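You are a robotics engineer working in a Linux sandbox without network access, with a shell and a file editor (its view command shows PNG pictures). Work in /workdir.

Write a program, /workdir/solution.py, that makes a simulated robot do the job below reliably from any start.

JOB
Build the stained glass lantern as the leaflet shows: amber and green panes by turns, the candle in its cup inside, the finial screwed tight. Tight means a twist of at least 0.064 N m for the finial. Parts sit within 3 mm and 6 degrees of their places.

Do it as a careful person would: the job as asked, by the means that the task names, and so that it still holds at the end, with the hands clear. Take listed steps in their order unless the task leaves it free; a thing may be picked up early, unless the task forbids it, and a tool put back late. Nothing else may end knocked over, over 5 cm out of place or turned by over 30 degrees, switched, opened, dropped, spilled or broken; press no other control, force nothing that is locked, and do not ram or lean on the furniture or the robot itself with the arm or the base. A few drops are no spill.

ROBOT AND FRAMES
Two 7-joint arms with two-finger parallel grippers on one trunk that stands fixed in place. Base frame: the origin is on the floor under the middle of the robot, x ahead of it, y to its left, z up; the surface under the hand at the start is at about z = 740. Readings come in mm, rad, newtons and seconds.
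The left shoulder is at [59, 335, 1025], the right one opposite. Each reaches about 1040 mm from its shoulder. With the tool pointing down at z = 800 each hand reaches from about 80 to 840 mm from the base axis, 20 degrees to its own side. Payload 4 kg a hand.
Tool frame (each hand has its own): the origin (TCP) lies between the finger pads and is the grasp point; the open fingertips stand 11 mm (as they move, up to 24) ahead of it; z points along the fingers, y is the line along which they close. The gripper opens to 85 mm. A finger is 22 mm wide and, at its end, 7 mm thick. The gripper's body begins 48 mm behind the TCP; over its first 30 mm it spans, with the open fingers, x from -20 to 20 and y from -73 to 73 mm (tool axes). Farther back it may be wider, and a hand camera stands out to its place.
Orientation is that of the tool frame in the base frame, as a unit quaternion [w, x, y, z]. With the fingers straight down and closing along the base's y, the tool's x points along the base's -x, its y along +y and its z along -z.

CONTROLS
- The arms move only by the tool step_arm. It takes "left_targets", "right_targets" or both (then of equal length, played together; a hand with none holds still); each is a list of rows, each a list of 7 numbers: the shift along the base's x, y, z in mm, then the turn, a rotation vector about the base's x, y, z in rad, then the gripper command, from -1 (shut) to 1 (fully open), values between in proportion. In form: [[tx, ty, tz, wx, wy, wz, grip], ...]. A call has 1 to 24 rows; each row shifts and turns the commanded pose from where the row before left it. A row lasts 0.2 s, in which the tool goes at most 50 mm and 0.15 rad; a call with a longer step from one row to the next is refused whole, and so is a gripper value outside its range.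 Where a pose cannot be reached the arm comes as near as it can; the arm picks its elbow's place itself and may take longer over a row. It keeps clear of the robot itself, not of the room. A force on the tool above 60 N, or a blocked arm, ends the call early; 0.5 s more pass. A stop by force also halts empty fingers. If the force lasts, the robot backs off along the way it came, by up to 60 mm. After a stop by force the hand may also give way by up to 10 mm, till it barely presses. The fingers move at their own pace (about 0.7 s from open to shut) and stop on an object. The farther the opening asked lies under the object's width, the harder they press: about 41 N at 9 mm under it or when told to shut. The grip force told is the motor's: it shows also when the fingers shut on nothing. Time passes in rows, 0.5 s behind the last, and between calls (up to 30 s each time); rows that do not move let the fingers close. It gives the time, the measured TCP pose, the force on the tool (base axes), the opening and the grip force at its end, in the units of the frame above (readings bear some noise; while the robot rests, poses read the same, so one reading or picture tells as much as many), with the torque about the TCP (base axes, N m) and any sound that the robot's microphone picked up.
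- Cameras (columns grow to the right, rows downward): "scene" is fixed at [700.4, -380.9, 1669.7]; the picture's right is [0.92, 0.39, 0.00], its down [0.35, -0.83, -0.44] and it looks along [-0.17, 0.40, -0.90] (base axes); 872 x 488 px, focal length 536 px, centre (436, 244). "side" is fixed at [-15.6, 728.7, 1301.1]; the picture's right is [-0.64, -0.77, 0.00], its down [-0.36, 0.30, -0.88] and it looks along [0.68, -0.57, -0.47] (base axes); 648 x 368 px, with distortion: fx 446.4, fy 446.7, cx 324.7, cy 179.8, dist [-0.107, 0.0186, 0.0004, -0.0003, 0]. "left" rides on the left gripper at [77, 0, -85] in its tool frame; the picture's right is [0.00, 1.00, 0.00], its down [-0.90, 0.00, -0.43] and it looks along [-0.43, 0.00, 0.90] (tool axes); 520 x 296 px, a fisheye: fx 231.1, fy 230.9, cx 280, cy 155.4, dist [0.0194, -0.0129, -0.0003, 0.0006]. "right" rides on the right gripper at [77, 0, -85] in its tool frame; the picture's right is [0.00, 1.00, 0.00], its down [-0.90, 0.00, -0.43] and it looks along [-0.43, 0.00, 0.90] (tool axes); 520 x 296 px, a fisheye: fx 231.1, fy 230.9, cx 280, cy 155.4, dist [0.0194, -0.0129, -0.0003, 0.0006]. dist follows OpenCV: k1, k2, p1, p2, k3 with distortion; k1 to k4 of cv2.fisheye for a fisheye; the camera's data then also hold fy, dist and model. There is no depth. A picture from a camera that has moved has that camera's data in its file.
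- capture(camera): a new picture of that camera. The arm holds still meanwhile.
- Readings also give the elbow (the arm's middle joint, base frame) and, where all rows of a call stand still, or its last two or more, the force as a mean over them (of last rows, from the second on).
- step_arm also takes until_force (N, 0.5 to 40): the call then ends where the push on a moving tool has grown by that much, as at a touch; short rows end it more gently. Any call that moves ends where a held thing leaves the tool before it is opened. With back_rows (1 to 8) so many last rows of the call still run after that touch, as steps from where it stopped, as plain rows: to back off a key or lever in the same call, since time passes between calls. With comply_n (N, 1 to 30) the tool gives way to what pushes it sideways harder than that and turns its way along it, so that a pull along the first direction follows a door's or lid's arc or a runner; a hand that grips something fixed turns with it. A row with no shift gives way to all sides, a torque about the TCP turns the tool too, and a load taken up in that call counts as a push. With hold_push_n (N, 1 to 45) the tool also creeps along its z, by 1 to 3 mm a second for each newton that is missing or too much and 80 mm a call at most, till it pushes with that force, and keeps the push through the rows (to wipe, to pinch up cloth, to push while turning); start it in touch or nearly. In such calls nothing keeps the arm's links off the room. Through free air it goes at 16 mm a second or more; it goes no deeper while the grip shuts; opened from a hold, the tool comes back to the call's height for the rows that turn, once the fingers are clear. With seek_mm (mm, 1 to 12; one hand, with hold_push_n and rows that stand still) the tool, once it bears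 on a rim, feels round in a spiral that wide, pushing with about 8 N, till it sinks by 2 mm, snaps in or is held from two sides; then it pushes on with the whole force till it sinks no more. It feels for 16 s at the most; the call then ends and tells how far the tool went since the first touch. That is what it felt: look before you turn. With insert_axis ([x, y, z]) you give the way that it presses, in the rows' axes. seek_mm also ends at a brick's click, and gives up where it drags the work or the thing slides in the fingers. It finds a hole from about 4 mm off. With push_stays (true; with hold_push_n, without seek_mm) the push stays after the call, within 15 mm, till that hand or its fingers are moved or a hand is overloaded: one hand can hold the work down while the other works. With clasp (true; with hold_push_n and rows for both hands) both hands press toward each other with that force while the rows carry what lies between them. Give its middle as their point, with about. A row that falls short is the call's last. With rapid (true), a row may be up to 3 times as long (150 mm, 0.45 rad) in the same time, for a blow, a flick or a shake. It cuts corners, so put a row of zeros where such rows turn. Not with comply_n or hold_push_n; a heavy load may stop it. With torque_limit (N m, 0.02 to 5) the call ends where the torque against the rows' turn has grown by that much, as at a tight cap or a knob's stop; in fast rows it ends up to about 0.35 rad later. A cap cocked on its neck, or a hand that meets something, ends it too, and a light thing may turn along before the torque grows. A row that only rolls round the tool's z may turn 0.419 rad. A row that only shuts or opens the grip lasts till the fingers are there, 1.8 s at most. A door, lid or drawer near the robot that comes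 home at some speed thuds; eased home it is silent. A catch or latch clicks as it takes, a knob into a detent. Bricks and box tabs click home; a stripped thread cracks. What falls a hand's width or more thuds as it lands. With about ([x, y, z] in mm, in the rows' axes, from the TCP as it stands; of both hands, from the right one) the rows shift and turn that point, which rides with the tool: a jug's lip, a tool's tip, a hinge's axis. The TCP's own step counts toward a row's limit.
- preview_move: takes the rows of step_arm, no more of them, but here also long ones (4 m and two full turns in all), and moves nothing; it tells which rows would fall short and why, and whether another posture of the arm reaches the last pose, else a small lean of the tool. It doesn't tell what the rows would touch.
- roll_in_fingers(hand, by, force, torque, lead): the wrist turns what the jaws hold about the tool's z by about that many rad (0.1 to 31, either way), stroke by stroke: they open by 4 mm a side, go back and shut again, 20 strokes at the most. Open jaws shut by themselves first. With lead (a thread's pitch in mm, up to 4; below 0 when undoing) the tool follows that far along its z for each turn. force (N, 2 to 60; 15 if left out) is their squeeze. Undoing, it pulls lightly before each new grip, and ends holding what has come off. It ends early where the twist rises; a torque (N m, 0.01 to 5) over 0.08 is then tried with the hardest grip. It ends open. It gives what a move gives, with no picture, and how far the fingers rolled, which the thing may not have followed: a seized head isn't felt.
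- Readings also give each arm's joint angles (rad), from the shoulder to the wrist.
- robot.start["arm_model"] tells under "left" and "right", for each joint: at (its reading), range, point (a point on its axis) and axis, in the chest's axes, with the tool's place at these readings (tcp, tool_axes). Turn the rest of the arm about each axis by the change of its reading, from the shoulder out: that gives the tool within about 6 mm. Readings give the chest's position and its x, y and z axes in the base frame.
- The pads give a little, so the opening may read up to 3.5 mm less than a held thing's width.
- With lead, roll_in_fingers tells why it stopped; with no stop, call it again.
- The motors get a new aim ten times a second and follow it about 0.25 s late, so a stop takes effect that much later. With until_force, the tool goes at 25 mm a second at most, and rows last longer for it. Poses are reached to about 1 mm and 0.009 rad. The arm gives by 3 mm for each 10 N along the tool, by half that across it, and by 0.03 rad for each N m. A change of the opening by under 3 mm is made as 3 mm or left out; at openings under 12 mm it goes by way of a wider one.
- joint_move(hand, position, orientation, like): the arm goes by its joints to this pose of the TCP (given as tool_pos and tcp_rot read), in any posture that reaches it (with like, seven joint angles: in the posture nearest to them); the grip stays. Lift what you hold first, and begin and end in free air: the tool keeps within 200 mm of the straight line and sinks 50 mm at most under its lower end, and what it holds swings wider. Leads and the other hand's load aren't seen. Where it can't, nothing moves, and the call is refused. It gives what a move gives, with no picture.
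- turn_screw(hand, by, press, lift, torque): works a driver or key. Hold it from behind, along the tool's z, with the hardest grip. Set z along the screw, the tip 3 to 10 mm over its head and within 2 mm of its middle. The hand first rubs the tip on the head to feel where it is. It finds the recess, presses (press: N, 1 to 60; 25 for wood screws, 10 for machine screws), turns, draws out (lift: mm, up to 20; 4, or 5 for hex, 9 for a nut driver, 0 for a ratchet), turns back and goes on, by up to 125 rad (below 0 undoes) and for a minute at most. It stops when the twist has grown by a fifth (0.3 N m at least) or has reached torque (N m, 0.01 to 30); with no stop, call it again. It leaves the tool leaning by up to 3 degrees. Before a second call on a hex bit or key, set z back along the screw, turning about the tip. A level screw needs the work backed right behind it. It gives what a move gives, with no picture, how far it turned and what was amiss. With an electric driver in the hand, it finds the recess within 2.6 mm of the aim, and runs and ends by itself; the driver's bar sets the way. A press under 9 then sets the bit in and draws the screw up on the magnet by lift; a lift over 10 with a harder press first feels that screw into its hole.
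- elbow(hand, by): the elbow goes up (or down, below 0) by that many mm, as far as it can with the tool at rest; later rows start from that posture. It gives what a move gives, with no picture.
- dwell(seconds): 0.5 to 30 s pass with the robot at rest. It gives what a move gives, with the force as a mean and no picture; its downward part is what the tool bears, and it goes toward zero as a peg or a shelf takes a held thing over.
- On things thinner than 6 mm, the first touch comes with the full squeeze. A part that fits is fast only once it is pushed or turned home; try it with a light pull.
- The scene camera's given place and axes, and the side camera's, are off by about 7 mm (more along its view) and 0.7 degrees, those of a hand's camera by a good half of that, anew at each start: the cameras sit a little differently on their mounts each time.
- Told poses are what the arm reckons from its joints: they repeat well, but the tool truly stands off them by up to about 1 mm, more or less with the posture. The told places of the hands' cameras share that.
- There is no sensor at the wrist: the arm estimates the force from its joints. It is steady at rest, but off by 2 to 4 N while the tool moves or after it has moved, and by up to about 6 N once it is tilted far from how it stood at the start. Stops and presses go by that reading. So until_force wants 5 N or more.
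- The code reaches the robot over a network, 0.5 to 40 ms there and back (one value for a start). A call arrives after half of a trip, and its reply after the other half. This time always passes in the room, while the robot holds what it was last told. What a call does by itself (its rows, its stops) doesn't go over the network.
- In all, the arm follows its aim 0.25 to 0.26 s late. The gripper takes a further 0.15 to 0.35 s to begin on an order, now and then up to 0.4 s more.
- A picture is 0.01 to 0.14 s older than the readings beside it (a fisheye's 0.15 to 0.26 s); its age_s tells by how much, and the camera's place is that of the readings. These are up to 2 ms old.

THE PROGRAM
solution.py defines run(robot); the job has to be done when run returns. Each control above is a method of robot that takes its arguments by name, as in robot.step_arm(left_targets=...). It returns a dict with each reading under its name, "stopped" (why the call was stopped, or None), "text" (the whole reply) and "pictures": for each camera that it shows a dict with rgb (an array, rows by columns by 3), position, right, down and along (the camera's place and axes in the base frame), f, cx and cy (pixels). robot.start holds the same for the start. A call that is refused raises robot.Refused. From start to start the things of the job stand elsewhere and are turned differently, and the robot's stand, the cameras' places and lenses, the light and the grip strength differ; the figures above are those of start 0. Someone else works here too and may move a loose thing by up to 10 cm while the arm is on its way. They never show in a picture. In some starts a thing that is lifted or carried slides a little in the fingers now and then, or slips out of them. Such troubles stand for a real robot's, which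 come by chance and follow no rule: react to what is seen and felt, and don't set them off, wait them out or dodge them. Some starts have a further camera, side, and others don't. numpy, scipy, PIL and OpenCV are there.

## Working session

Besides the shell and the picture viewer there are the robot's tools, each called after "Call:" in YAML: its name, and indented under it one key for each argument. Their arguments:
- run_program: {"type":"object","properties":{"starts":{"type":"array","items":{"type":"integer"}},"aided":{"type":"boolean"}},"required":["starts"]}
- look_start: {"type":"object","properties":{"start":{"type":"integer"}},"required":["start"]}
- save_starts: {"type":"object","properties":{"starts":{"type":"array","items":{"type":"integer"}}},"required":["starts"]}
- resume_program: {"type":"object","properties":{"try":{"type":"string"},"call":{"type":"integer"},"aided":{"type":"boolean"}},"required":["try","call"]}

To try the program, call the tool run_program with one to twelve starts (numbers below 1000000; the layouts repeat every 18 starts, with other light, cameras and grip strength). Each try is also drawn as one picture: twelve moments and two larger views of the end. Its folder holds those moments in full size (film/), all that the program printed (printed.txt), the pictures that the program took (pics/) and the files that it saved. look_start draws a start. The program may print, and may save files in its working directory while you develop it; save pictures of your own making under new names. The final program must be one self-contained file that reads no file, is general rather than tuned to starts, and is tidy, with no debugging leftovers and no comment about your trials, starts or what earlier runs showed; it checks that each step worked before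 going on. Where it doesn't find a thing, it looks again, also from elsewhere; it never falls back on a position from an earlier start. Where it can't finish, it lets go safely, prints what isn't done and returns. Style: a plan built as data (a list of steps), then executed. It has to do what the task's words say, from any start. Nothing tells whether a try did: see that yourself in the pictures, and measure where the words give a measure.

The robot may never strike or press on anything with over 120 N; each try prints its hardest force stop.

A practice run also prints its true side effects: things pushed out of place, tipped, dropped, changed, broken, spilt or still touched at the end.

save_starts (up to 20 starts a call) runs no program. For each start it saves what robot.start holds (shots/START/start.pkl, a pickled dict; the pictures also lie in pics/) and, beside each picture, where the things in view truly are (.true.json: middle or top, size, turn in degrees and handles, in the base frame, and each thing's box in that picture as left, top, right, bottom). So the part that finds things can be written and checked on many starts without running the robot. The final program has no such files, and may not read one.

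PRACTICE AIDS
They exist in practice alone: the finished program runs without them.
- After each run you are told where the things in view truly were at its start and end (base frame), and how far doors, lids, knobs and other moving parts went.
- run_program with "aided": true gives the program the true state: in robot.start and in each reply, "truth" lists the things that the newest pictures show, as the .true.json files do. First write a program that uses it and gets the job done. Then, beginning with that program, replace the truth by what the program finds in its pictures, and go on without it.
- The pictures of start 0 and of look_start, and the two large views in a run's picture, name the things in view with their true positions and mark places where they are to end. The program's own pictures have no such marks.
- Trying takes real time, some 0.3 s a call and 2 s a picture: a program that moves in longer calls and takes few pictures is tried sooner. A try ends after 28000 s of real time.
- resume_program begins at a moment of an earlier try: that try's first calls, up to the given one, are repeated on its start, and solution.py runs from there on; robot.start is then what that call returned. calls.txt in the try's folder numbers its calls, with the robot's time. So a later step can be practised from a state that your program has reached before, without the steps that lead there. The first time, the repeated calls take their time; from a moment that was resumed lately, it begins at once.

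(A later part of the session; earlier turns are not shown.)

```bash
cd /workdir && cat src/20_arm.py
```

```text
# ----------------------------------------------------------------------------------------- arms

ROW_SHIFT = 40.0        # per row in free air
ROW_TURN = 0.14         # rad per row
MAX_ROWS = 24
TOUCH = 6.0             # N
WALL_SIDE = -430.0      # the y beyond which an arm may meet a wall
PARKED = {"left": pointing_down(330, 480, TABLE_Z + 270, 90), "right": pointing_down(330, -345, TABLE_Z + 270, -90)}


def fingertip(width):
    """How far the fingertips stand ahead of the TCP at this opening."""
    return np.sqrt(57.2 ** 2 - (width / 2 - 6.1) ** 2) - 33.0


def hand_points(width):
    """Points on the outside of the hand, in the tool frame."""
    tip, half = fingertip(width), width / 2
    fingers = [box((-11, 0, 11), span(y), (z,)) for y, z in
               ((half, tip), (half + 7, tip), (half + 13, tip - 12), (half + 20, tip - 38))]
    body = box(span(20), np.linspace(-half - 31, half + 31, 7), (-48,))
    camera = box((-60, 60, 80, 100), (-22, 0, 22), (-65, -105))
    wrist = rings(8, *((48, z) for z in range(-100, -311, -35)))
    return np.vstack([*fingers, body, camera, wrist])


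class Arm:
    """One arm with its gripper. Each move starts from the measured pose."""

    def __init__(self, robot, side):
        self.robot, self.side = robot, side
        self.sign = 1 if side == "left" else -1
        model = robot.start["arm_model"][side]
        shoulder, elbow, wrist = np.array(model["point"])[[1, 3, 5]]
        self.shoulder = shoulder @ np.array(robot.start["chest axes"]) + robot.start["chest position"]
        self.length = norm(elbow - shoulder) + norm(wrist - elbow)
        self.hand_length = norm(model["tcp"] - wrist)
        self.roll_sense = np.sign(np.dot(model["axis"][6], model["tool_axes"][2]))
        self.read(robot.start)
        self.grip = min(self.width / 42.5 - 1, 1.0)
        self.mount = np.eye(4)      # correction of the told camera pose
        self.whites = []            # the table's tint in each picture of its camera
        self.held = None            # the thing in its fingers

    def read(self, reply):
        w, x, y, z = reply[self.side + "_tcp_rot"]
        self.pose = shift(*reply[self.side + "_tool_pos"])
        self.pose[:3, :3] = Rotation.from_quat([x, y, z, w]).as_matrix()
        self.width = reply[self.side + "_grip_width"]
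        self.elbow = reply[self.side + "_elbow"] - self.shoulder
        self.roll_room = -self.roll_sense * reply[self.side + "_joint angles"][6]
        return reply

    def call(self, control, **arguments):
        return self.read(getattr(self.robot, control)(hand=self.side, **arguments))

    def wrist(self, pose):
        """The wrist's middle, seen from the shoulder."""
        return apply(pose, [0, 0, -self.hand_length]) - self.shoulder

    def distance(self, points):
        """How far the points are from the shoulder, seen from above."""
        return norm(points[..., :2] - self.shoulder[:2], axis=-1)

    def within_reach(self, pose):
        """The pose, drawn level towards the shoulder as far as the arm's length demands."""
        wrist = self.wrist(pose)
        most = np.sqrt((self.length - 8) ** 2 - wrist[2] ** 2)
        return shift(*wrist[:2] * min(most / norm(wrist[:2]) - 1, 0)) @ pose

    def course(self, goals, step, turn):
        """Rows along straight lines through the goals, and the last joint's offset (rad) from
        the middle of its range at each. The hand spins the way that keeps this offset least."""
        rows, offsets, start, room = [], [], self.pose, self.roll_room
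        for goal in goals:
            change = goal @ inv(start)
            spin = np.arctan2(change[1, 0] - change[0, 1], change[0, 0] + change[1, 1])
            swing = np.radians(wrap(bearing(self.wrist(goal)) - bearing(self.wrist(start))))
            offset = wrap(room + spin - swing, 2 * np.pi)
            spin, room = offset - room + swing, offset
            lean = rotation_vector(inv(start) @ turn_z(-np.degrees(spin)) @ goal)
            way = place(goal) - place(start)
            count = int(max(norm(way) / step, np.hypot(spin, norm(lean)) / turn)) + 1
            poses = [turn_z(np.degrees(spin * part)) @ start @ twist([0, 0, 0, *lean * part])
                     for part in np.linspace(0, 1, count + 1)]
            rows += [[*way / count, *rotation_vector(b @ inv(a)), self.grip] for a, b in zip(poses, poses[1:])]
            offsets.append(abs(offset))
            start = goal
        return np.array(rows).tolist(), offsets

    def is_clear(self, pose):
        """Whether the hand keeps off the other one, which is parked."""
        parked = place(PARKED["right" if self.side == "left" else "left"])
        return norm((apply(pose, hand_points(85)) - parked)[:, :2], axis=1).min() > 150

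    def can_pass(self, goals):
        rows, offsets = self.course(goals, step=2000, turn=1.2)
        if max(offsets) > 2.85 or any(norm(self.wrist(g)) > self.length - 4 or not self.is_clear(g) for g in goals):
            return False
        return "every row is in reach" in self.robot.preview_move(**{self.side + "_targets": rows})["text"]

    def play(self, rows, **options):
        """Plays the rows; returns why they were stopped, or None."""
        for first in range(0, len(rows), MAX_ROWS):
            targets = {self.side + "_targets": rows[first:first + MAX_ROWS]}
            stopped = self.read(self.robot.step_arm(**targets, **options))["stopped"]
            if stopped and "left the tool" in stopped:
                raise Setback(f"something slipped out of the {self.side} hand")
            if stopped:
                return stopped
        return None

    def move(self, *goals, step=ROW_SHIFT):
        """Moves through free air, and backs off from what it meets. Towards the wall's side it goes
        in short legs, with an eye on the elbow."""
        rows, stopped = self.course(goals, step, ROW_TURN)[0], None
        leg = 5 if goals[-1][1, 3] < -150 else MAX_ROWS
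        while rows and not stopped:
            start = place(self.pose)
            stopped, rows = self.play(rows[:leg]), rows[leg:]
            if stopped:
                back = start - place(self.pose)
                self.play(self.course([shift(*back * 40 / max(norm(back), 40)) @ self.pose], 15, ROW_TURN)[0])
            elif rows and self.shoulder[1] + self.elbow[1] < WALL_SIDE + 30:
                self.tuck_elbow()
        miss = inv(self.pose) @ goals[-1]
        if stopped or norm(place(miss)) > 12 or norm(rotation_vector(miss)) > 0.06:
            raise Setback(f"the {self.side} hand did not get to its goal ({stopped or 'out of reach'})")

    def settle(self, goal):
        """Moves, and makes up for what the joints' friction left over."""
        self.move(goal)
        for _ in range(2):
            if norm(place(goal) - place(self.pose)) > 0.6:
                self.move(goal)
        if norm(place(goal) - place(self.pose)) > 3:
            raise Setback(f"the {self.side} hand does not settle at its goal")

    def feel(self, way, step=4.0, force=TOUCH):
        """Shifts the hand slowly by way; returns whether it was stopped by a touch."""
        count, goal = int(norm(way) / step) + 1, place(self.pose) + way
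        row = [float(part / count) for part in way] + [0.0, 0.0, 0.0, self.grip]
        if self.play([row] * count, until_force=force):
            return True
        if norm(goal - place(self.pose)) > 12:
            raise Setback(f"the {self.side} hand did not get to its goal")
        return False

    def strain(self, pose):
        """How far (rad) the last joint would be from the middle of its range at this pose."""
        return self.course([pose], step=2000, turn=1.2)[1][0]

    def tuck_elbow(self):
        """Raises the elbow if it has strayed outwards, where there may be a wall."""
        wrist = self.wrist(self.pose)
        normal = np.cross(wrist, self.elbow)
        if self.sign * normal[2] / norm(normal) > 0.22 * norm(wrist[:2]) / norm(wrist):
            self.call("elbow", by=200)

    def rest(self):
        self.play([[0.0] * 6 + [self.grip]])

    def jaws(self, width):
        self.grip = float(np.clip(width / 42.5 - 1, -1, 1))
        self.rest()
```

```bash
cd /workdir && cat src/30_vision.py
```

```text
# --------------------------------------------------------------------------------------- vision

WORKSPACE = np.array([[250.0, 860.0], [-550.0, 650.0]])     # where things are looked for: x and y
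CELL = 4.0                                                  # of the grid that is searched
BLUR = 0.4                                                  # pixels by which a whole outline may look too wide
CONTRAST = np.array([[0.5, 0.5, 0.5], [1.5, -1.5, 0.0], [1.0, 1.0, -2.0]])      # tints count more than shadows
WHITISH = [MATERIALS.index("pale"), MATERIALS.index("wax")]
# The odds of an overexposed pixel: in general, and of a white one where the table is that bright too.
GLINT = [{"brass": 0.5, "pale": 0.5, "wood": 0.5}.get(name, 0) for name in MATERIALS]
GLARE = [{"table": 0.65, "pale": 0.35}.get(name, 0) for name in MATERIALS]


def colour_odds(features):
    """For each pixel, how likely each material is, by heavy-tailed bell curves."""
    odds = []
    for mean, spread, (a, b, c) in PALETTE.values():
        whiten = inv(np.linalg.cholesky([[1, a, b], [a, 1, c], [b, c, 1]])) / spread
        distance = cv2.transform(cv2.transform(features, np.c_[whiten, -whiten @ mean]) ** 2, np.ones((1, 3)))
        odds.append(cv2.pow(4 + distance, -3.5) * np.float32(np.linalg.det(whiten)))
    return np.dstack(odds) / sum(odds)[..., None]


def sample(image, pixels):
    pixels = pixels.astype(np.float32)
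    return cv2.remap(image, pixels[..., 0], pixels[..., 1], cv2.INTER_LINEAR)


class View:
    """A picture of a hand's fisheye camera."""

    def __init__(self, arm, picture):
        self.arm = arm
        self.told = shift(*picture["position"])
        axes = np.transpose([picture["right"], picture["down"], picture["along"]])
        self.told[:3, :3] = Rotation.from_matrix(axes).as_matrix()
        self.focal = np.array([picture["f"], picture["fy"]])
        self.centre = np.array([picture["cx"], picture["cy"]])
        self.bend = np.array([*picture["dist"][::-1], 1.0])
        self.hand = Thing("hand", arm.pose, solids=hand_solids(arm.width))
        self.size = picture["rgb"].shape[1::-1]
        self.grid = np.stack(np.meshgrid(*(np.arange(1.5, length, 4) for length in self.size)), -1)
        self.read_colours(picture["rgb"].astype(np.float32))

    @property
    def pose(self):
        return self.told @ self.arm.mount

    def project(self, points):
        local = apply(inv(self.pose), points)
        off_axis = norm(local[..., :2], axis=-1, keepdims=True) + 1e-9
        angle = np.arctan2(off_axis, local[..., 2:])
        bent = angle * np.polyval(self.bend, np.minimum(angle, 1.3) ** 2)
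        return self.centre + self.focal * local[..., :2] / off_axis * bent

    def rays(self, pixels):
        flat = (pixels - self.centre) / self.focal
        angle = bent = norm(flat, axis=-1, keepdims=True) + 1e-9
        for _ in range(4):
            angle = bent / np.polyval(self.bend, angle ** 2)
        return np.concatenate([flat / bent * np.sin(angle), np.cos(angle)], -1) @ self.pose[:3, :3].T

    def inside(self, pixels, margin=3):
        return (((pixels > margin) & (pixels < np.subtract(self.size, 1 + margin))).all(-1)
                & (norm((pixels - self.centre) / self.focal, axis=-1) < 1.08))

    def scene(self, things):
        """The hand and the things; what the hand holds is put where it was for this picture."""
        return [self.hand, *(Thing(thing.kind, thing.seat, self.hand) if thing.carrier is self.arm else thing
                             for thing in things)]

    def free_of(self, things):
        """Which points of the picture's coarse grid show neither the hand nor one of the things."""
        distances = cast(place(self.pose), self.rays(self.grid).reshape(-1, 3), self.scene(things))[2]
        return self.inside(self.grid, 0) & ~ndimage.binary_dilation(np.isfinite(distances).reshape(self.grid.shape[:2]))

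    def table_colour(self, rgb):
        """The table's tint, its mean brightness, and its brightness around each pixel."""
        rays, origin = self.rays(self.grid), place(self.pose)
        ground = origin[:2] + rays[..., :2] * (origin[2] - TABLE_Z) / np.maximum(-rays[..., 2:], 1e-3)
        table = self.free_of([]) & ((ground > WORKSPACE[:, 0] + 40) & (ground < WORKSPACE[:, 1] - 80)).all(-1)
        small = cv2.resize(rgb, table.shape[::-1], interpolation=cv2.INTER_AREA) + 1
        bright, tint = small.mean(2), small / small.mean(2, keepdims=True)
        white = table & (small.max(2) > 250) & (small.min(2) > 215)
        table &= small.max(2) <= 250
        if table.sum() < 50:
            raise Setback(f"the {self.arm.side} camera does not see the table")
        table &= bright > 0.55 * np.percentile(bright[table], 80)
        self.arm.whites.append(np.median(tint[table], axis=0))
        off_white = np.abs(tint - np.median(self.arm.whites, axis=0)).max(2)
        table &= off_white < max(0.025, np.percentile(off_white[table], 10))
        level, weight = np.median(bright[table | white]), (table | white).astype(np.float32)
        light = (ndimage.gaussian_filter(weight * bright, 6) + 0.02 * level) / (ndimage.gaussian_filter(weight, 6) + 0.02)
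        return np.median(tint[table], axis=0), level, cv2.resize(light, self.size)

    def read_colours(self, rgb):
        """Balances the picture on the table's grey, and finds the odds of the materials at each pixel."""
        tint, level, light = self.table_colour(rgb)
        self.contrast = cv2.transform(rgb / tint / level, CONTRAST)
        red, green, blue = cv2.split(cv2.GaussianBlur(rgb, (0, 0), 0.7) / tint / light[..., None] + 0.05)
        self.odds = colour_odds(np.log(np.dstack([(red + green + blue) / 3.15, red / green, blue / green])))
        light *= tint.max()
        overexposed = rgb.max(2) > np.clip(1.2 * light, 230, 250)
        self.glare = overexposed & (rgb.min(2) > 215) & (light > 215)
        self.odds[overexposed], self.odds[self.glare] = GLINT, GLARE


class Outline:
    """Points on those edges of a thing that a view should show, given the other things."""

    def __init__(self, thing, view, things):
        self.thing, self.view = thing, view
        pose = thing.pose
        eye = apply(inv(pose), place(view.pose))
        points, tangents, owners = [], [], []
        for solid in thing.solids:
            ahead = (solid.middle - eye) / norm(solid.middle - eye)
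            across = np.cross(ahead, np.eye(3)[np.abs(ahead).argmin()])
            rays = solid.points - eye
            flat = rays @ np.transpose([across, np.cross(ahead, across)]) / np.maximum(rays @ ahead, 1)[:, None]
            corners = solid.points[cv2.convexHull(flat.astype(np.float32), returnPoints=False)[:, 0]]
            corners = np.vstack([corners, corners[:1]])
            lengths = norm(np.diff(view.project(apply(pose, corners)), axis=0), axis=1) + 1e-6
            marks = np.r_[0, lengths.cumsum()]
            steps = np.arange(0, marks[-1], max(2.0, np.sqrt(marks[-1]) / 6))
            side = np.searchsorted(marks, steps, "right") - 1
            tangents.append(np.diff(corners, axis=0)[side] / lengths[side, None])
            points.append(corners[side] + tangents[-1] * (steps - marks[side])[:, None])
            owners += [solid] * len(steps)
        self.points, self.tangents = np.vstack(points), np.vstack(tangents)
        pixels, normals = self.pixels()
        rays = view.rays(np.vstack([pixels - 0.5 * normals, pixels + 2.0 * normals]))
        scene = dict.fromkeys([thing, *view.scene(other for other in things if other is not thing)])
        solids, materials, distances = (a.reshape(2, -1) for a in cast(place(view.pose), rays, scene))
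        keep = (view.inside(pixels) & (solids[0] == np.array(owners)) & (materials[0] != materials[1])
                & (distances[1] > distances[0] - 8) & ~np.isin(solids[1], view.hand.solids))
        glare = sample(view.glare.astype(np.float32), np.stack([pixels - 2 * normals, pixels + 2 * normals])) > 0.5
        keep &= ~(glare.all(0) & np.isin(materials[0], WHITISH))
        if thing is view.hand:
            keep &= np.isin(solids[0], thing.solids[:2])
        self.points, self.tangents, self.materials = self.points[keep], self.tangents[keep], materials[:, keep]

    def pixels(self):
        """Where the points lie in the picture, and the edge's outward normals there."""
        pixels, further = self.view.project(apply(self.thing.pose, [self.points, self.points + 0.1 * self.tangents]))
        along = (further - pixels) / (norm(further - pixels, axis=1, keepdims=True) + 1e-9)
        return pixels, along[:, ::-1] * [1, -1]

    def measure(self, reach):
        """Looks across the edge, about reach pixels far. Returns for each point how far out the edge
        is seen, how clear it is (0 to 1), how well it confirms the pose, and how the point's pixel
        moves out as the point shifts."""
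        pixels, normals = self.pixels()
        steps = np.arange(-np.ceil(1.6 * reach) - 3, np.ceil(1.6 * reach) + 3.1, 0.5)
        lines = pixels[:, None] + steps[:, None] * normals[:, None]
        colour, odds = sample(self.view.contrast, lines), sample(self.view.odds, lines)
        own = odds[..., self.thing.materials].sum(2)
        alien = odds[..., [TABLE, OTHER]].sum(2) + 1 - own
        stands_out = ((own[:, (steps < -0.7) & (steps > -3.2)].max(1) > 0.3)
                      & ((alien[:, steps > 2].mean(1) > 0.5) | (self.materials[1] != TABLE)))
        narrow, wide = colour[:, 6:-2] - colour[:, 2:-6], colour[:, 8:] - colour[:, :-8]
        slope = np.maximum((narrow * wide).sum(2) / (norm(wide, axis=2) + 1e-3), 0)
        rows = np.arange(len(pixels))
        inner = odds[rows, :, self.materials[0]] - odds[rows, :, self.materials[1]]
        shaded = (self.materials[1] == TABLE) & (self.materials[0] != OTHER)
        inner[shaded] = 0.5 * (inner - odds[..., TABLE] - 2 * odds[..., OTHER])[shaded]
        fitting = np.clip(0.25 + inner[:, :-8] - inner[:, 8:], 0.03, 1)
        steps = steps[4:-4]
        peaks = (slope[:, 1:-1] >= slope[:, :-2]) & (slope[:, 1:-1] > slope[:, 2:])
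        score = (np.sqrt(slope) * fitting * np.exp(-0.5 * (steps / reach) ** 2))[:, 1:-1] * peaks
        best = score.argmax(1) + 1
        before, top, after = (slope[rows, best + k] for k in (-1, 0, 1))
        offset = steps[best] + 0.25 * np.clip((after - before) / (2 * top - before - after + 1e-6), -2, 2)
        clearness = np.clip(top / 0.12 - 0.15, 0, 1) * (score.max(1) > 0) * np.minimum(4 * fitting[rows, best], 1)
        moved = self.view.project(apply(self.thing.pose, self.points) + 0.1 * np.eye(3)[:, None])
        confirms = ((clearness > 0.12) & stands_out) / (1 + (offset / 1.8) ** 4)
        return offset, clearness, confirms, ((moved - pixels) * normals).sum(2).T / 0.1


def outlines(thing, views, things):
    corners = apply(thing.pose, thing.corners)
    found = (Outline(thing, view, things) for view in views if view.inside(view.project(corners)).any())
    return [outline for outline in found if len(outline.points) > 3]


def quality(thing, views, things):
    """The share of the thing's outline that the views confirm; low where little of it is in view."""
    confirms = [outline.measure(1.5)[2] for outline in outlines(thing, views, things)]
    return sum(part.sum() for part in confirms) / max(sum(map(len, confirms)), 40)


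def pull(points, gradient, pivot):
    """How the points' pixels move out as a body shifts along and turns about the pivot's axes."""
    return np.hstack([gradient @ pivot[:3, :3], np.cross(points - place(pivot), gradient) @ pivot[:3, :3]])


def adjust(free, views, things, reaches=(5, 3, 1.5), mount_play=None):
    """Moves things till their outlines lie on the edges in the views, and with mount_play the cameras
    on their mounts too. free gives for each thing a pivot and its play: how far it is likely to
    shift along and to turn about the pivot's axes."""
    bodies = list(free) + (list(dict.fromkeys(view.arm for view in views)) if mount_play else [])
    plays = [free[body][1] if body in free else mount_play for body in bodies]
    spread = np.concatenate([[*play[:3], *np.radians(play[3:])] for play in plays]) + 1e-5
    slot = {body: slice(6 * k, 6 * k + 6) for k, body in enumerate(bodies)}
    total = np.zeros(len(spread))
    for reach in reaches:
        edges = [outline for thing in free for outline in
                 outlines(thing, [view for view in views if thing.kind != "hand" or thing is view.hand], things)]
        for _ in range(3):
            matrix, vector = np.diag(spread ** -2.0), -total / spread ** 2
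            for outline in edges:
                thing, view = outline.thing, outline.view
                offset, clearness, _, gradient = outline.measure(reach)
                points = apply(thing.pose, outline.points)
                rows = np.zeros((len(points), len(spread)))
                rows[:, slot[thing]] = pull(points, gradient, free[thing][0])
                if mount_play:
                    rows[:, slot[view.arm]] = -pull(points, gradient, view.pose)
                weight = clearness / (1 + (2 * offset / reach) ** 2) * min(1.0, 150 / len(points))
                weighted = rows.T * weight
                weighted -= np.outer(weighted.sum(1), weight) / (weight.sum() + BLUR ** -2)
                matrix += weighted @ rows
                vector += weighted @ offset
            step = np.linalg.solve(matrix, vector)
            total += step
            for body in bodies:
                if body in free:
                    pivot = free[body][0]
                    body.pose = pivot @ twist(step[slot[body]]) @ inv(pivot) @ body.pose
                else:
                    body.mount = body.mount @ twist(step[slot[body]])


def on_table(thing):
    """The pivot and the play of a thing that stands or lies on something level."""
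    return shift(*thing.middle), (10, 10, 0, 0, 0, 12)


def in_slot(thing):
    """The pivot and the play of a pane that stands in a rack or is held out by the other hand."""
    return thing.pose, (0.7, 2, 0, 0.3, 1.5, 1)


def in_seat(thing):
    """The pivot and the play of a part that has been fitted, but may not be fully down."""
    return thing.pose, (1, 1, 5, 0.5, 0.5, 1)


def anyhow(thing):
    """The pivot and the play of a thing that may be tilted or off the table."""
    return shift(*thing.middle), (6, 6, 6, 8, 8, 8)


def in_hand(thing):
    """The pivot and the play of a held thing, which slides downwards if at all."""
    tool = thing.carrier.pose
    pivot = shift(*apply(tool, [0, 0, 12])) @ turn_z(bearing(tool[:3, 1]) - 90)
    return pivot, (0.6, 0.5, 6, 0.5, 1.2 if thing.kind in PANES else 0.6, 2 if thing.kind == "roof" else 0.5)


def refine(thing, starts, play, views, things, least):
    """Adjusts the thing from each of the poses in starts and keeps the one that the views confirm best.
    Returns its quality if that reaches least; else 0, and the thing is left as it was."""
    best, seat = 0.0, thing.seat
    for pose in starts:
        thing.pose = pose
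        adjust({thing: play(thing)}, views, things, reaches=(5, 3, 2, 1.5))
        score = quality(thing, views, things)
        if score > max(least, best + 0.02):
            best, seat = score, thing.seat
    thing.seat = seat
    return best


def candidates(thing, poses, views, things, area):
    """The most likely places in the area for the thing in one of the poses, going by its colours."""
    riders = [other for other in things if other.rides_on(thing)]
    known = [other for other in things if other is not thing and other not in riders]
    materials = list({material for part in (thing, *riders) for material in part.materials} - {OTHER})
    xs, ys = (np.arange(low - 100, high + 100, CELL) for low, high in area)
    shares = [(view, view.odds[..., materials].sum(2), view.free_of(known).astype(np.float32)) for view in views]
    layers, found = {}, []
    for rest in poses:
        z = TABLE_Z + round(apply(rest, thing.solids[0].middle)[2])
        if z not in layers:
            points = np.stack(np.meshgrid(xs, ys, [z]), -1)[:, :, 0]
            total, weight = 0, 0.05
            for view, share, free in shares:
                pixels = view.project(points)
                trust = sample(free, (pixels - 1.5) / 4)
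                total, weight = total + trust * sample(share, pixels), weight + trust
            layers[z] = total / weight
        footprint = np.zeros((53, 53), np.uint8)
        hull = cv2.convexHull(np.int32(16 * (26 + apply(rest, thing.corners)[:, :2] / CELL)))
        cv2.fillConvexPoly(footprint, hull, 1, shift=4)
        distance = ndimage.distance_transform_edt(1 - footprint)
        ring = (distance > 1) & (distance < 4.5)
        score = cv2.filter2D(layers[z], -1, footprint / footprint.sum() - ring / ring.sum())[25:-25, 25:-25]
        for row, column in np.argwhere((score == ndimage.maximum_filter(score, 9)) & (score > 0.15)):
            found.append((score[row, column], shift(xs[column + 25], ys[row + 25], TABLE_Z) @ rest))
    chosen = []
    for _, pose in sorted(found, key=lambda entry: -entry[0]):
        alike = [other for other in chosen if other[2, :3] @ pose[2, :3] > 0.5]
        changes = [inv(other) @ pose for other in alike]
        if len(alike) < 5 and all(norm(place(c)) > 25 or norm(rotation_vector(c)) > 0.7 for c in changes):
            chosen.append(pose)
    return chosen


def tumbled(thing, views, things, area, seed):
    """A pose in the area, at any tilt, in which the thing's body covers much of its colour and little else."""
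    dice = np.random.default_rng(seed)
    body = thing.solids[thing.kind in PANES]
    points = dice.dirichlet([0.5 / len(body.points)] * len(body.points), 80) @ (body.points - body.middle)
    shares = []
    for view in views:
        others = view.scene(other for other in things if other is not thing)
        expected = cast(place(view.pose), view.rays(view.grid).reshape(-1, 3), others)[1]
        share = sample(cv2.blur(np.minimum(3 * view.odds[..., body.material], 1), (4, 4)), view.grid)
        share = cv2.morphologyEx(share, cv2.MORPH_CLOSE, np.ones((5, 5))) - 0.4
        taken = ndimage.binary_dilation(expected.reshape(share.shape) == body.material)
        shares.append(np.where(taken, np.minimum(share, 0), share))
    grid = box(*(np.arange(low, high, 8) for low, high in area), TABLE_Z + np.arange(2, 130, 8))
    score = sum(sample(share, (view.project(grid.reshape(-1, 16, 3)) - 1.5) / 4)
                for view, share in zip(views, shares))
    places = np.repeat(grid[np.argsort(-score.ravel())[:200]], 20, axis=0)
    turns = Rotation.random(len(places), dice)
    for spread in (1.0, 1.0, 0.7, 0.5, 0.3, 0.2, 0.1, 0.05, 0.0):
        spun, score = np.einsum("nij,kj->nki", turns.as_matrix(), points), 0
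        places[:, 2] = np.maximum(places[:, 2], TABLE_Z - spun[..., 2].min(1))
        for view, share in zip(views, shares):
            pixels = view.project(spun + places[:, None])
            centred = pixels - pixels.mean(1, keepdims=True)
            size = np.abs(np.linalg.det(centred.transpose(0, 2, 1) @ centred)) ** 0.5
            score += size * sample(share, (pixels - 1.5) / 4).mean(1)
        best = np.repeat(np.argsort(-score)[:50], 30)
        turns = Rotation.from_rotvec(dice.normal(0, 0.3 * spread, (len(best), 3))) * turns[best]
        places = places[best] + dice.normal(0, 8 * spread, (len(best), 3))
    return twist([*places[0], *turns[0].as_rotvec()]) @ shift(*-body.middle)
```

```bash
cd /workdir && cat src/40_bench.py
```

```text
# ---------------------------------------------------------------------------------------- bench

CLEARANCE = 25.0        # between the highest thing and whatever travels over it
SURVEY = [      # from where the whole table is seen: hand, x, y, height and yaw
    ("right", 560, -100, 300, -60), ("right", 560, -330, 300, -150),
    ("right", 420, -330, 220, -250), ("right", 520, -200, 200, -90),
    ("left", 560, 120, 300, 20), ("left", 580, 450, 300, 140),
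    ("left", 420, 400, 220, 260), ("left", 520, 250, 200, 90),
]
# The least quality of a thing: one that was searched for, one that is where it was expected, one in its seat.
FOUND = {"candle": 0.68, "amber": 0.68, "green": 0.68}      # else 0.55
STILL_THERE = {"candle": 0.6, "cup": 0.42, "amber": 0.44}   # else 0.48
SEATED = {"candle": 0.62, "amber": 0.4, "finial": 0.3}      # else 0.48


def gap(points, things):
    """How far each point is from the things, taken as reaching down to the table."""
    least = np.full(len(points), np.inf)
    for solid in (apply(thing.pose, solid.points) for thing in things for solid in thing.solids):
        corners = cv2.convexHull(solid[:, :2].astype(np.float32))[:, 0]
        sides = np.roll(corners, -1, axis=0) - corners
        offsets = points[:, None, :2] - corners
        along = np.clip((offsets * sides).sum(2) / (sides ** 2).sum(1), 0, 1)
        level = norm(offsets - along[..., None] * sides, axis=2).min(1)
        inside = (sides[:, 0] * offsets[..., 1] > sides[:, 1] * offsets[..., 0]).all(1)
        least = np.minimum(least, np.maximum(np.where(inside, -level, level), points[:, 2] - solid[:, 2].max()))
    return least


def at_rest(thing):
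    """The thing's pose, set level on the table."""
    return shift(*thing.middle[:2], TABLE_Z) @ turn_z(bearing((thing.pose @ inv(thing.rest))[:3, 0])) @ thing.rest


def glass_colour(pane, views):
    spots = apply(pane.pose, box((0,), span(17), (70, 80, 90)))[None]
    votes = sum(sample(view.odds, view.project(spots))[0].sum(0) for view in views)
    return max(PANES, key=lambda colour: votes[MATERIALS.index(colour)])


def search(thing, views, area, things):
    """Looks for the thing in the area, at its height if it rides on another. Returns whether it is there."""
    height = thing.pose[2, 3] - TABLE_Z if thing.carrier else 0
    starts = candidates(thing, [shift(z=height) @ pose for pose in rests_all_round(thing.kind)], views, things, area)
    least = FOUND.get(thing.kind, 0.55)
    if thing.kind in PANES:
        return len(views) > 3 and search_pane(thing, starts, views, area, things, least)
    if not refine(thing, starts, on_table, views, things, least):
        return thing.kind == "roof" and len(views) > 3 and refine(thing, starts, anyhow, views, things, 0.7)
    panes = [pane for pane in things if pane.carrier is thing and pane.kind in PANES]
    if panes:
        scores = []
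        for _ in range(360 // SYMMETRY[thing.kind]):
            thing.pose = thing.pose @ turn_z(SYMMETRY[thing.kind])
            scores.append((sum(quality(pane, views, things) for pane in panes), len(scores), thing.pose))
        thing.pose = max(scores)[2]
    return True


def search_pane(pane, starts, views, area, things, least):
    """Looks for a pane that rests on the table or leans on something. Its axes are taken to point upwards."""
    level = refine(pane, starts, on_table, views, things, least)
    starts = [pane.pose, *(tumbled(pane, views, things, area, seed) for seed in range(3))]
    tilted = refine(pane, starts, anyhow, views, things, max(level, least) + 0.04)
    pane.pose = max(same_pane(pane.pose), key=lambda pose: pose[2, :3].sum())
    return level or tilted


class Bench:
    """Knows where the things are, looks for them, and takes the hands over them."""

    def __init__(self, robot):
        self.robot = robot
        self.left, self.right = self.arms = Arm(robot, "left"), Arm(robot, "right")
        self.things = []
        self.setbacks = 0       # in the present step

    def all(self, *kinds):
        return [thing for thing in self.things if thing.kind in kinds]

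    def the(self, kind):
        return self.all(kind)[0]

    def besides(self, carrier):
        """All things but this one and those that ride on it; carrier may be an arm too."""
        return [thing for thing in self.things if thing is not carrier and not thing.rides_on(carrier)]

    def by_distance(self, point):
        return sorted(self.arms, key=lambda arm: arm.distance(point))

    def over(self, arm, pose):
        """The pose, raised till the hand and its load clear everything."""
        top = max([TABLE_Z + 115] + [apply(thing.pose, thing.corners)[:, 2].max() for thing in self.besides(arm)])
        load = [apply(arm.held.seat, arm.held.corners)] if arm.held else []
        hang = -(np.vstack([hand_points(12), *load]) @ pose[2, :3]).min()
        return arm.within_reach(at_height(pose, max(top + hang + CLEARANCE, pose[2, 3])))

    def rise(self, arm):
        goal = self.over(arm, arm.pose)
        if goal[2, 3] > arm.pose[2, 3] + 3:
            arm.move(goal)

    def park(self, arm):
        if norm((place(arm.pose) - place(PARKED[arm.side]))[:2]) > 40:
            self.rise(arm)
            arm.tuck_elbow()
            arm.move(self.over(arm, PARKED[arm.side]))
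            arm.tuck_elbow()

    def make_way(self, arm):
        """Gets an arm ready to travel. The other one is parked, unless it holds something out level."""
        other = self.left if arm is self.right else self.right
        if not other.held or other.pose[2, 2] < -0.5:
            self.park(other)
        arm.tuck_elbow()

    def travel(self, arm, pose):
        self.make_way(arm)
        self.rise(arm)
        arm.move(self.over(arm, pose))

    def look(self, arm):
        arm.rest()
        return View(arm, self.robot.capture(camera=arm.side)["pictures"][arm.side])

    def look_from(self, side, x, y, height, yaw):
        arm = getattr(self, side)
        self.travel(arm, pointing_down(x, y, TABLE_Z + height, yaw))
        return self.look(arm)

    def views_of(self, point, height):
        """Four pictures of a place: the first by a hand that is near by, if there is one, the others from around."""
        arm = min(self.arms, key=lambda arm: norm(place(arm.pose) - point))
        near_by = norm((place(arm.pose) - point)[:2]) < 220 and arm.pose[2, 2] < -0.5
        if near_by:
            self.rise(arm)
            yield self.look(arm)
        arm = self.by_distance(point)[0]
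        outward, distance = bearing(point - arm.shoulder), np.clip(arm.distance(point) - 40, 380, 600)
        x, y, _ = arm.shoulder + apply(turn_z(outward), [distance, 0, 0])
        for yaw in (90, -90, 180, 135)[:4 - near_by]:
            yaw += outward + 20 * (self.setbacks % 3 - 1)
            yield self.look_from(arm.side, x, max(y, WALL_SIDE + 100), height, yaw)

    def survey(self):
        """Finds all things, and how the cameras sit on their mounts."""
        self.things = []
        aside = 25 * (-1) ** self.setbacks * (self.setbacks > 0)
        views = [self.look_from(side, x - 15 * self.setbacks, y, height, yaw + aside)
                 for side, x, y, height, yaw in SURVEY]
        hands = {view.hand: (UPRIGHT, (0,) * 6) for view in views}
        adjust(hands, views, [], (10, 6, 3, 1.5), (4, 4, 8, 0.3, 0.3, 0.3))
        for kinds in (("frame", "roof", "rack", "rack"), ("cup", "finial", "candle")):
            for kind in kinds:
                thing = Thing(kind, UPRIGHT)
                panes = [Thing("amber", slot, thing) for slot in SLOTS if kind == "rack"]
                if not search(thing, views, WORKSPACE, self.things + panes):
                    raise Setback(f"no {kind} is seen")
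                self.things += [thing, *(Thing(glass_colour(pane, views), pane.seat, thing) for pane in panes)]
            loose = {thing: on_table(thing) for thing in self.things if thing.carrier is None}
            adjust(loose, views, self.things, (4, 2, 1.5), (2, 2, 3, 0.4, 0.4, 0.4))
        if len(self.all("green")) != 3:
            raise Setback("three panes of each colour are not seen")

    def refit(self, thing, views):
        """Corrects the pose of a resting thing. Returns whether it is about where it was expected."""
        starts, play = [thing.pose], in_slot if thing.kind in PANES and thing.carrier else on_table
        if thing.carrier in self.all("rack"):
            slot = thing.carrier.pose @ min(SLOTS, key=lambda slot: norm(place(slot) - place(thing.seat)))
            starts += [slot @ turn_y(-2), slot @ turn_y(2)]
        return refine(thing, starts, play, views, self.things, STILL_THERE.get(thing.kind, 0.48) + thing.doubt)

    def stands_proud(self, thing, views):
        """How far a fitted thing is seen above its seat; None if it is not seen there."""
        seat = thing.seat
        self.refit(thing.carrier, views)
        starts = [shift(z=height) @ thing.pose for height in (0, 8, 16)]
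        seen = refine(thing, starts, in_seat, views, self.things, SEATED.get(thing.kind, 0.48))
        offset, thing.seat = place(thing.seat) - place(seat), seat
        return offset[2] if seen and norm(offset[:2]) < 4.5 else None

    def is_there(self, thing, views):
        if thing.carrier in self.all("frame", "roof"):
            return self.stands_proud(thing, views) is not None
        return self.refit(thing, views)

    def find(self, thing, homes=()):
        """Searches for a thing near its last place and then everywhere; what it rides on has moved with it.
        homes are the likely seats of a thing that has got away, each with its carrier."""
        centre, carrier, seat = thing.middle, thing.carrier, thing.seat
        near = np.clip(centre[:2, None] + [-160, 160], WORKSPACE[:, :1], WORKSPACE[:, 1:])
        others, views = self.besides(carrier) if carrier else self.things, []
        for view in itertools.chain(self.views_of(centre, 260), (self.look_from(*stop) for stop in SURVEY)):
            views.append(view)
            for thing.carrier, thing.seat in homes:
                if self.is_there(thing, views[:4]):
                    return
            thing.carrier, thing.seat = carrier, seat
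            if search(thing, views, near if len(views) <= 4 else WORKSPACE, others):
                if carrier:
                    carrier.pose, thing.seat = thing.pose @ inv(seat), seat
                return
        thing.carrier, thing.seat = homes[-1] if homes else (carrier, seat)
        raise Setback(f"the {thing.name} is not found")

    def track_down(self, thing, homes):
        """Finds a thing that has got away, in one of its homes or on the table."""
        thing.carrier, thing.seat = None, shift(*thing.middle[:2], TABLE_Z)
        self.find(thing, homes)

    def locate(self, thing, view):
        """Corrects the pose of a resting thing. If it is not seen there, finds it and raises a Setback."""
        racked = thing.carrier in self.all("rack")
        if racked:
            self.locate(thing.carrier, view)
        if self.refit(thing, [view]):
            return
        expected = thing.middle
        if racked:
            self.track_down(thing, [(thing.carrier, thing.seat)])
        elif thing.carrier not in self.arms:
            self.find(thing)
        if norm(thing.middle - expected) < 8:
            thing.doubt = max(thing.doubt - 0.1, -0.2)
        raise Setback(f"the {thing.name} was not seen where it was expected")
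```

```bash
cd /workdir && sed -n 1,270p src/50_job.py
```

```text
# ------------------------------------------------------------------------------------------ job

GRIP = {        # the width that the fingers hold, and the height of the TCP over the upright thing's foot
    "cup": (44.0, 30.0), "candle": (37.5, 45.5), "amber": (56.0, 102.0), "green": (56.0, 102.0),
    "roof": (32.0, 68.0), "finial": (24.5, 29.0), "frame": (14.5, 114.0),
}
APPROACH = 45.0         # from this far above a grip the hand feels its way
HANDOVER = pointing_down(450, 0, TABLE_Z + 250, -90)        # where the left hand leans level to hand on a pane
POST_HEIGHT = 115.0
SCREWED_HOME = 64.0     # the height of the finial's foot on the roof
THREAD = 6.0            # by how much it is higher before it is turned
PITCH = 1.0
TIGHT = 0.15            # N m


def girth(thing, tool):
    """The width that the fingers hold of a thing when the hand has this pose."""
    by_faces = thing.kind in PANES and abs(tool[:3, 1] @ thing.pose[:3, 0]) > 0.7
    return 4.0 if by_faces else GRIP[thing.kind][0]


def opening(thing, tool):
    return girth(thing, tool) + (16 if thing.kind in PANES else 21)


def grips(thing, leans=(0,)):
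    """The ways to take a thing from above: a cost and the tool's pose in the thing's frame."""
    width, height = GRIP[thing.kind]
    if thing.kind == "frame":
        ways = [(0, turn_z(30 + face) @ pointing_down(53.8, side, height, yaw))
                for face in range(0, 360, 60) for side in span(30) for yaw in span(90)]
    elif thing.rest is UPRIGHT:
        ways = [(0, pointing_down(0, 0, height, yaw)) for yaw in range(0, 360, 180 if thing.kind in PANES else 15)]
    elif thing.rest is ON_EDGE:
        ways = [(abs(along - 50) / 5, turn_x(-90) @ pointing_down(0, -along, 37, yaw))
                for along in (50, 30, 70) for yaw in span(90)]
    elif thing.kind in PANES:
        ways = [(cost + abs(along - 50) / 5, turn_y(90) @ pointing_down(-along, 0, fingertip(width) - depth, yaw))
                for along in (50, 30, 70) for cost, depth in ((0, 6.5), (2, 2.5), (8, 0)) for yaw in (0, 180)]
    else:
        ways = [(0, turn_y(90) @ pointing_down(-0.43 * thing.corners[:, 2].max(), 0, 15, yaw)) for yaw in (0, 180)]
    return [(cost + abs(lean) / 2, pose @ shift(z=12) @ turn_y(lean) @ shift(z=-12))
            for cost, pose in ways for lean in leans]


def slant_grip(thing):
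    """The grip from 45 degrees that clears the table both while the thing lies and when it stands."""
    over_axis = 10 - LYING[thing.kind][2, 3]
    tips = turn_y(90) @ pointing_down(-9.5, 0, over_axis, 180) @ turn_y(45)
    return tips @ shift(z=-fingertip(GRIP[thing.kind][0]))


def stood_up(pose):
    """Where a thing that lies in this pose comes to stand when it is tipped onto its foot."""
    return shift(*apply(pose, [0, 0, 23])[:2], TABLE_Z) @ turn_z(bearing(-pose[:3, 2]))


def pane_seat(face):
    return turn_z(30 + 60 * face) @ shift(56, 0, 14)


class Hands(Bench):
    """Takes things, carries them, and puts them down or into their seats."""

    def __init__(self, robot):
        super().__init__(robot)
        self.origin = self.goal = None      # the carrier and the seat that the held thing left, and is bound for

    def holder(self):
        return next((arm for arm in self.arms if arm.held), None)

    def room(self, thing, tools):
        """The least gap between the open hand in these poses and the other things."""
        points = np.vstack([apply(tool, hand_points(opening(thing, tool))) for tool in tools])
        return gap(points, [other for other in self.things if other is not thing]).min()

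    def choose_grip(self, thing, arms, ways):
        """The arm and the grip that are in reach and leave the hand the most room."""
        options = []
        for (rank, arm), (cost, grip) in itertools.product(enumerate(arms), ways):
            tool = thing.pose @ grip
            halfway = shift(*(place(self.over(arm, tool)) - place(tool)) * [0.4, 0.4, 0.5]) @ tool
            room = self.room(thing, [tool, halfway])
            _, rightmost, lowest = apply(tool, hand_points(girth(thing, tool))).min(0)
            cost += 6 * rank - min(room, 20) + 3 * tool[0, 0] + arm.strain(tool) + max(WALL_SIDE - rightmost, 0) / 4
            if room > 1 and lowest > TABLE_Z - 1.5:
                options.append((cost, len(options), arm, grip))
        for _, _, arm, grip in sorted(options):
            tool = thing.pose @ grip
            self.make_way(arm)
            if arm.can_pass([self.over(arm, tool), shift(z=APPROACH) @ tool, tool]):
                return arm, grip
        raise Setback(f"no hand can get at the {thing.name}")

    def grasp(self, thing, arms, ways):
        """Shuts a hand on the thing, which is looked at afresh on the way. Returns that arm."""
        arm, grip = self.choose_grip(thing, arms, ways)
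        width, wide = girth(thing, thing.pose @ grip), opening(thing, thing.pose @ grip)
        self.travel(arm, thing.pose @ grip)
        arm.jaws(wide)
        self.locate(thing, self.look(arm))
        if (thing.pose @ grip)[2, 3] + APPROACH < arm.pose[2, 3] - 20:
            arm.move(shift(z=APPROACH) @ thing.pose @ grip, step=20)
            self.locate(thing, self.look(arm))
        tool = thing.pose @ grip
        arm.settle(shift(z=APPROACH) @ tool)
        if arm.feel(place(tool) - place(arm.pose), force=8) and arm.pose[2, 3] > tool[2, 3] + 4:
            raise Setback(f"the fingers met something at the {thing.name}")
        arm.jaws(width - 12)
        if abs(arm.width - width) > min(3.5, 0.6 * width):
            arm.jaws(wide)
            thing.doubt += 0.1
            raise Setback(f"the fingers missed the {thing.name}")
        off_centre = (inv(arm.pose) @ thing.pose @ grip)[1, 3]
        thing.pose = shift(*-off_centre * arm.pose[:3, 1]) @ thing.pose
        self.refit(thing, [self.look(arm)])
        self.origin, self.goal = (thing.carrier, thing.seat), None
        thing.hand_over(arm)
        arm.held = thing
        return arm

    def take(self, thing, arms, leans=(0,)):
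        arm = self.grasp(thing, arms, grips(thing, leans))
        arm.move(shift(z=32) @ arm.pose, step=10)
        self.rise(arm)
        return arm

    def has_lost(self, arm):
        width = girth(arm.held, arm.pose)
        return arm.width < width - min(6, 0.6 * width)

    def look_at_load(self, arm):
        """Takes a picture and corrects the held thing's pose, for it may have slid."""
        view, thing = self.look(arm), arm.held
        if self.has_lost(arm):
            raise Setback(f"the {thing.name} slipped out")
        refine(thing, [shift(z=-slide) @ thing.pose for slide in (0, 7, 14, 21)], in_hand, [view], self.things, 0.3)
        return view

    def let_go(self, arm, carrier=None, spare=12):
        """Opens the fingers and draws them back. The thing then rides on the carrier."""
        thing, arm.held = arm.held, None
        thing.hand_over(carrier)
        width = girth(thing, arm.pose)
        if carrier is None:
            thing.pose = at_rest(thing)
        arm.jaws(width + spare)
        arm.move(arm.pose @ shift(z=-30), step=12)

    def lower(self, arm, height):
        """Lowers the hand until it touches, which should be at this height. Returns how far above it stopped."""
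        if not arm.feel([0, 0, height + 3 - arm.pose[2, 3]]):
            arm.feel([0, 0, -9], step=1, force=5)
        return arm.pose[2, 3] - height

    def set_down(self, arm, pose):
        """Brings the held thing to a pose on the table."""
        thing = arm.held
        self.goal = None, pose
        self.look_at_load(arm)
        tool = pose @ inv(thing.seat)
        arm.move(shift(z=min(30, arm.pose[2, 3] - tool[2, 3])) @ tool, step=20)
        if abs(self.lower(arm, tool[2, 3])) > 15:
            raise Setback(f"something is under the {thing.name}")
        arm.feel([0, 0, 1])
        self.let_go(arm, spare=20)

    def spots(self, thing, arms):
        """Free places on the table that the arms reach well, the roomiest first."""
        grid = box(range(370, 600, 20), range(-300, 480, 20), (TABLE_Z,))
        reached = np.all([(arm.distance(grid) > 380) & (arm.distance(grid) < 650) for arm in arms], axis=0)
        room = gap(grid, self.besides(thing)) - norm(thing.corners[:, :2], axis=1).max()
        order = np.argsort(norm(grid - thing.middle, axis=1) / 50 - np.minimum(room, 90))
        return [grid[k] for k in order if reached[k] and room[k] > 25]

    def carry_to(self, arm, poses):
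        """Puts the held thing down in the first of these poses that the hand reaches with room to spare."""
        thing = arm.held
        self.make_way(arm)
        for pose in poses:
            tool = pose @ inv(thing.seat)
            if self.room(thing, [tool]) > 8 and arm.can_pass([self.over(arm, tool), tool]):
                self.travel(arm, tool)
                return self.set_down(arm, pose)
        raise Setback(f"there is no free place for the {thing.name}")

    def put_aside(self, arm, arms):
        """Stands a hanging pane in the nearest rack, and puts anything else on the table where the arms reach it."""
        thing = arm.held
        if thing.kind in PANES and thing.rest is UPRIGHT:
            rack = min(self.all("rack"), key=lambda rack: arm.distance(rack.middle))
            taken = [place(pane.seat) for pane in self.all(*PANES) if pane.carrier is rack]
            free = [slot for slot in SLOTS if all(norm(place(slot) - other) > 20 for other in taken)]
            return self.insert(arm, rack, [(0, slot @ turn_z(flip)) for slot in free for flip in (0, 180)])
        spots = self.spots(thing, arms)[:12]
        self.carry_to(arm, (shift(*spot) @ turn_z(yaw) @ thing.rest for spot in spots for yaw in range(0, 360, 45)))

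    def insert(self, arm, base, seats, deepest=0.0):
        """Lowers the held thing into one of its seats on base and lets go. seats: a cost and a pose in the
        base's frame. The TCP stops at the height deepest, from where the thing is to slide home by itself."""
        thing = arm.held

        def tool(seat):
            pose = base.pose @ seat @ inv(thing.seat)
            return at_height(pose, max(pose[2, 3], deepest))

        self.make_way(arm)
        for _, seat in sorted(seats, key=lambda entry: entry[0] + arm.strain(tool(entry[1]))):
            hover = self.over(arm, tool(seat))
            if arm.can_pass([hover, at_height(tool(seat), hover[2, 3] - 10), tool(seat)]):
                break
        else:
            raise Setback(f"the {arm.side} hand does not reach the {thing.name}'s seat")
        self.goal = base, seat
        if thing.kind == "roof":        # it hides the frame, which is therefore looked at from the side
            towards_shoulder = np.sign(hover[:3, 1] @ (arm.shoulder - place(hover)))
            self.travel(arm, hover @ shift(y=190 * towards_shoulder))
            self.locate(base, self.look_at_load(arm))
        self.travel(arm, tool(seat))
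        for miss in ((0, 0), (0, 0), (1.3, 0), (-1.3, 0), (0, 1.3), (0, -1.3)):
            view = self.look_at_load(arm)
            if thing.kind != "roof":
                self.locate(base, view)
            aim = tool(seat) @ shift(*miss)
            above = self.over(arm, aim)[2, 3] - 10
            arm.settle(at_height(aim, above))
            if aim[2, 3] < deepest + 1:
                arm.feel([0, 0, deepest - arm.pose[2, 3]])
                short = arm.pose[2, 3] - deepest
            else:
                short = self.lower(arm, aim[2, 3])
            if short < 3.5:
                arm.feel([0, 0, 1])
                self.let_go(arm, base, spare=8 if thing.kind in PANES else 12)
                thing.seat = seat
                return
            arm.move(at_height(arm.pose, above), step=10)
        raise Setback(f"the {thing.name} does not go into its seat")

    def confirm(self, thing):
        """Checks that a thing sits in its seat, from other sides too if need be; else finds where it is."""
        for view in self.views_of(thing.middle, 180):
            proud = self.stands_proud(thing, [view])
            if proud is not None and proud < 4:
                return
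            if proud is not None and thing.kind in PANES:
                self.press_home(thing, view.arm)
        self.track_down(thing, [(thing.carrier, thing.seat)])
        raise Setback(f"the {thing.name} is not seen down in its seat")

    def press_home(self, pane, arm):
        tool = pointing_down(*apply(pane.pose, [0, 0, 100 + fingertip(0)]), bearing(arm.pose[:3, 1]) - 90)
        self.travel(arm, shift(z=APPROACH) @ tool)
        arm.jaws(0)
        arm.feel([0, 0, tool[2, 3] - arm.pose[2, 3]], force=8)
        self.rise(arm)
        arm.jaws(70)

    def recover(self):
        """Gets the hands clear after a Setback, and finds what may have slipped out of them."""
        for arm in self.arms:
            arm.rest()
            thing = arm.held
            if thing and thing.kind == "frame":
                self.let_go(arm, spare=21)
            elif thing and self.has_lost(arm):
                self.let_go(arm)
                self.track_down(thing, [home for home in (self.goal, self.origin) if home])
```

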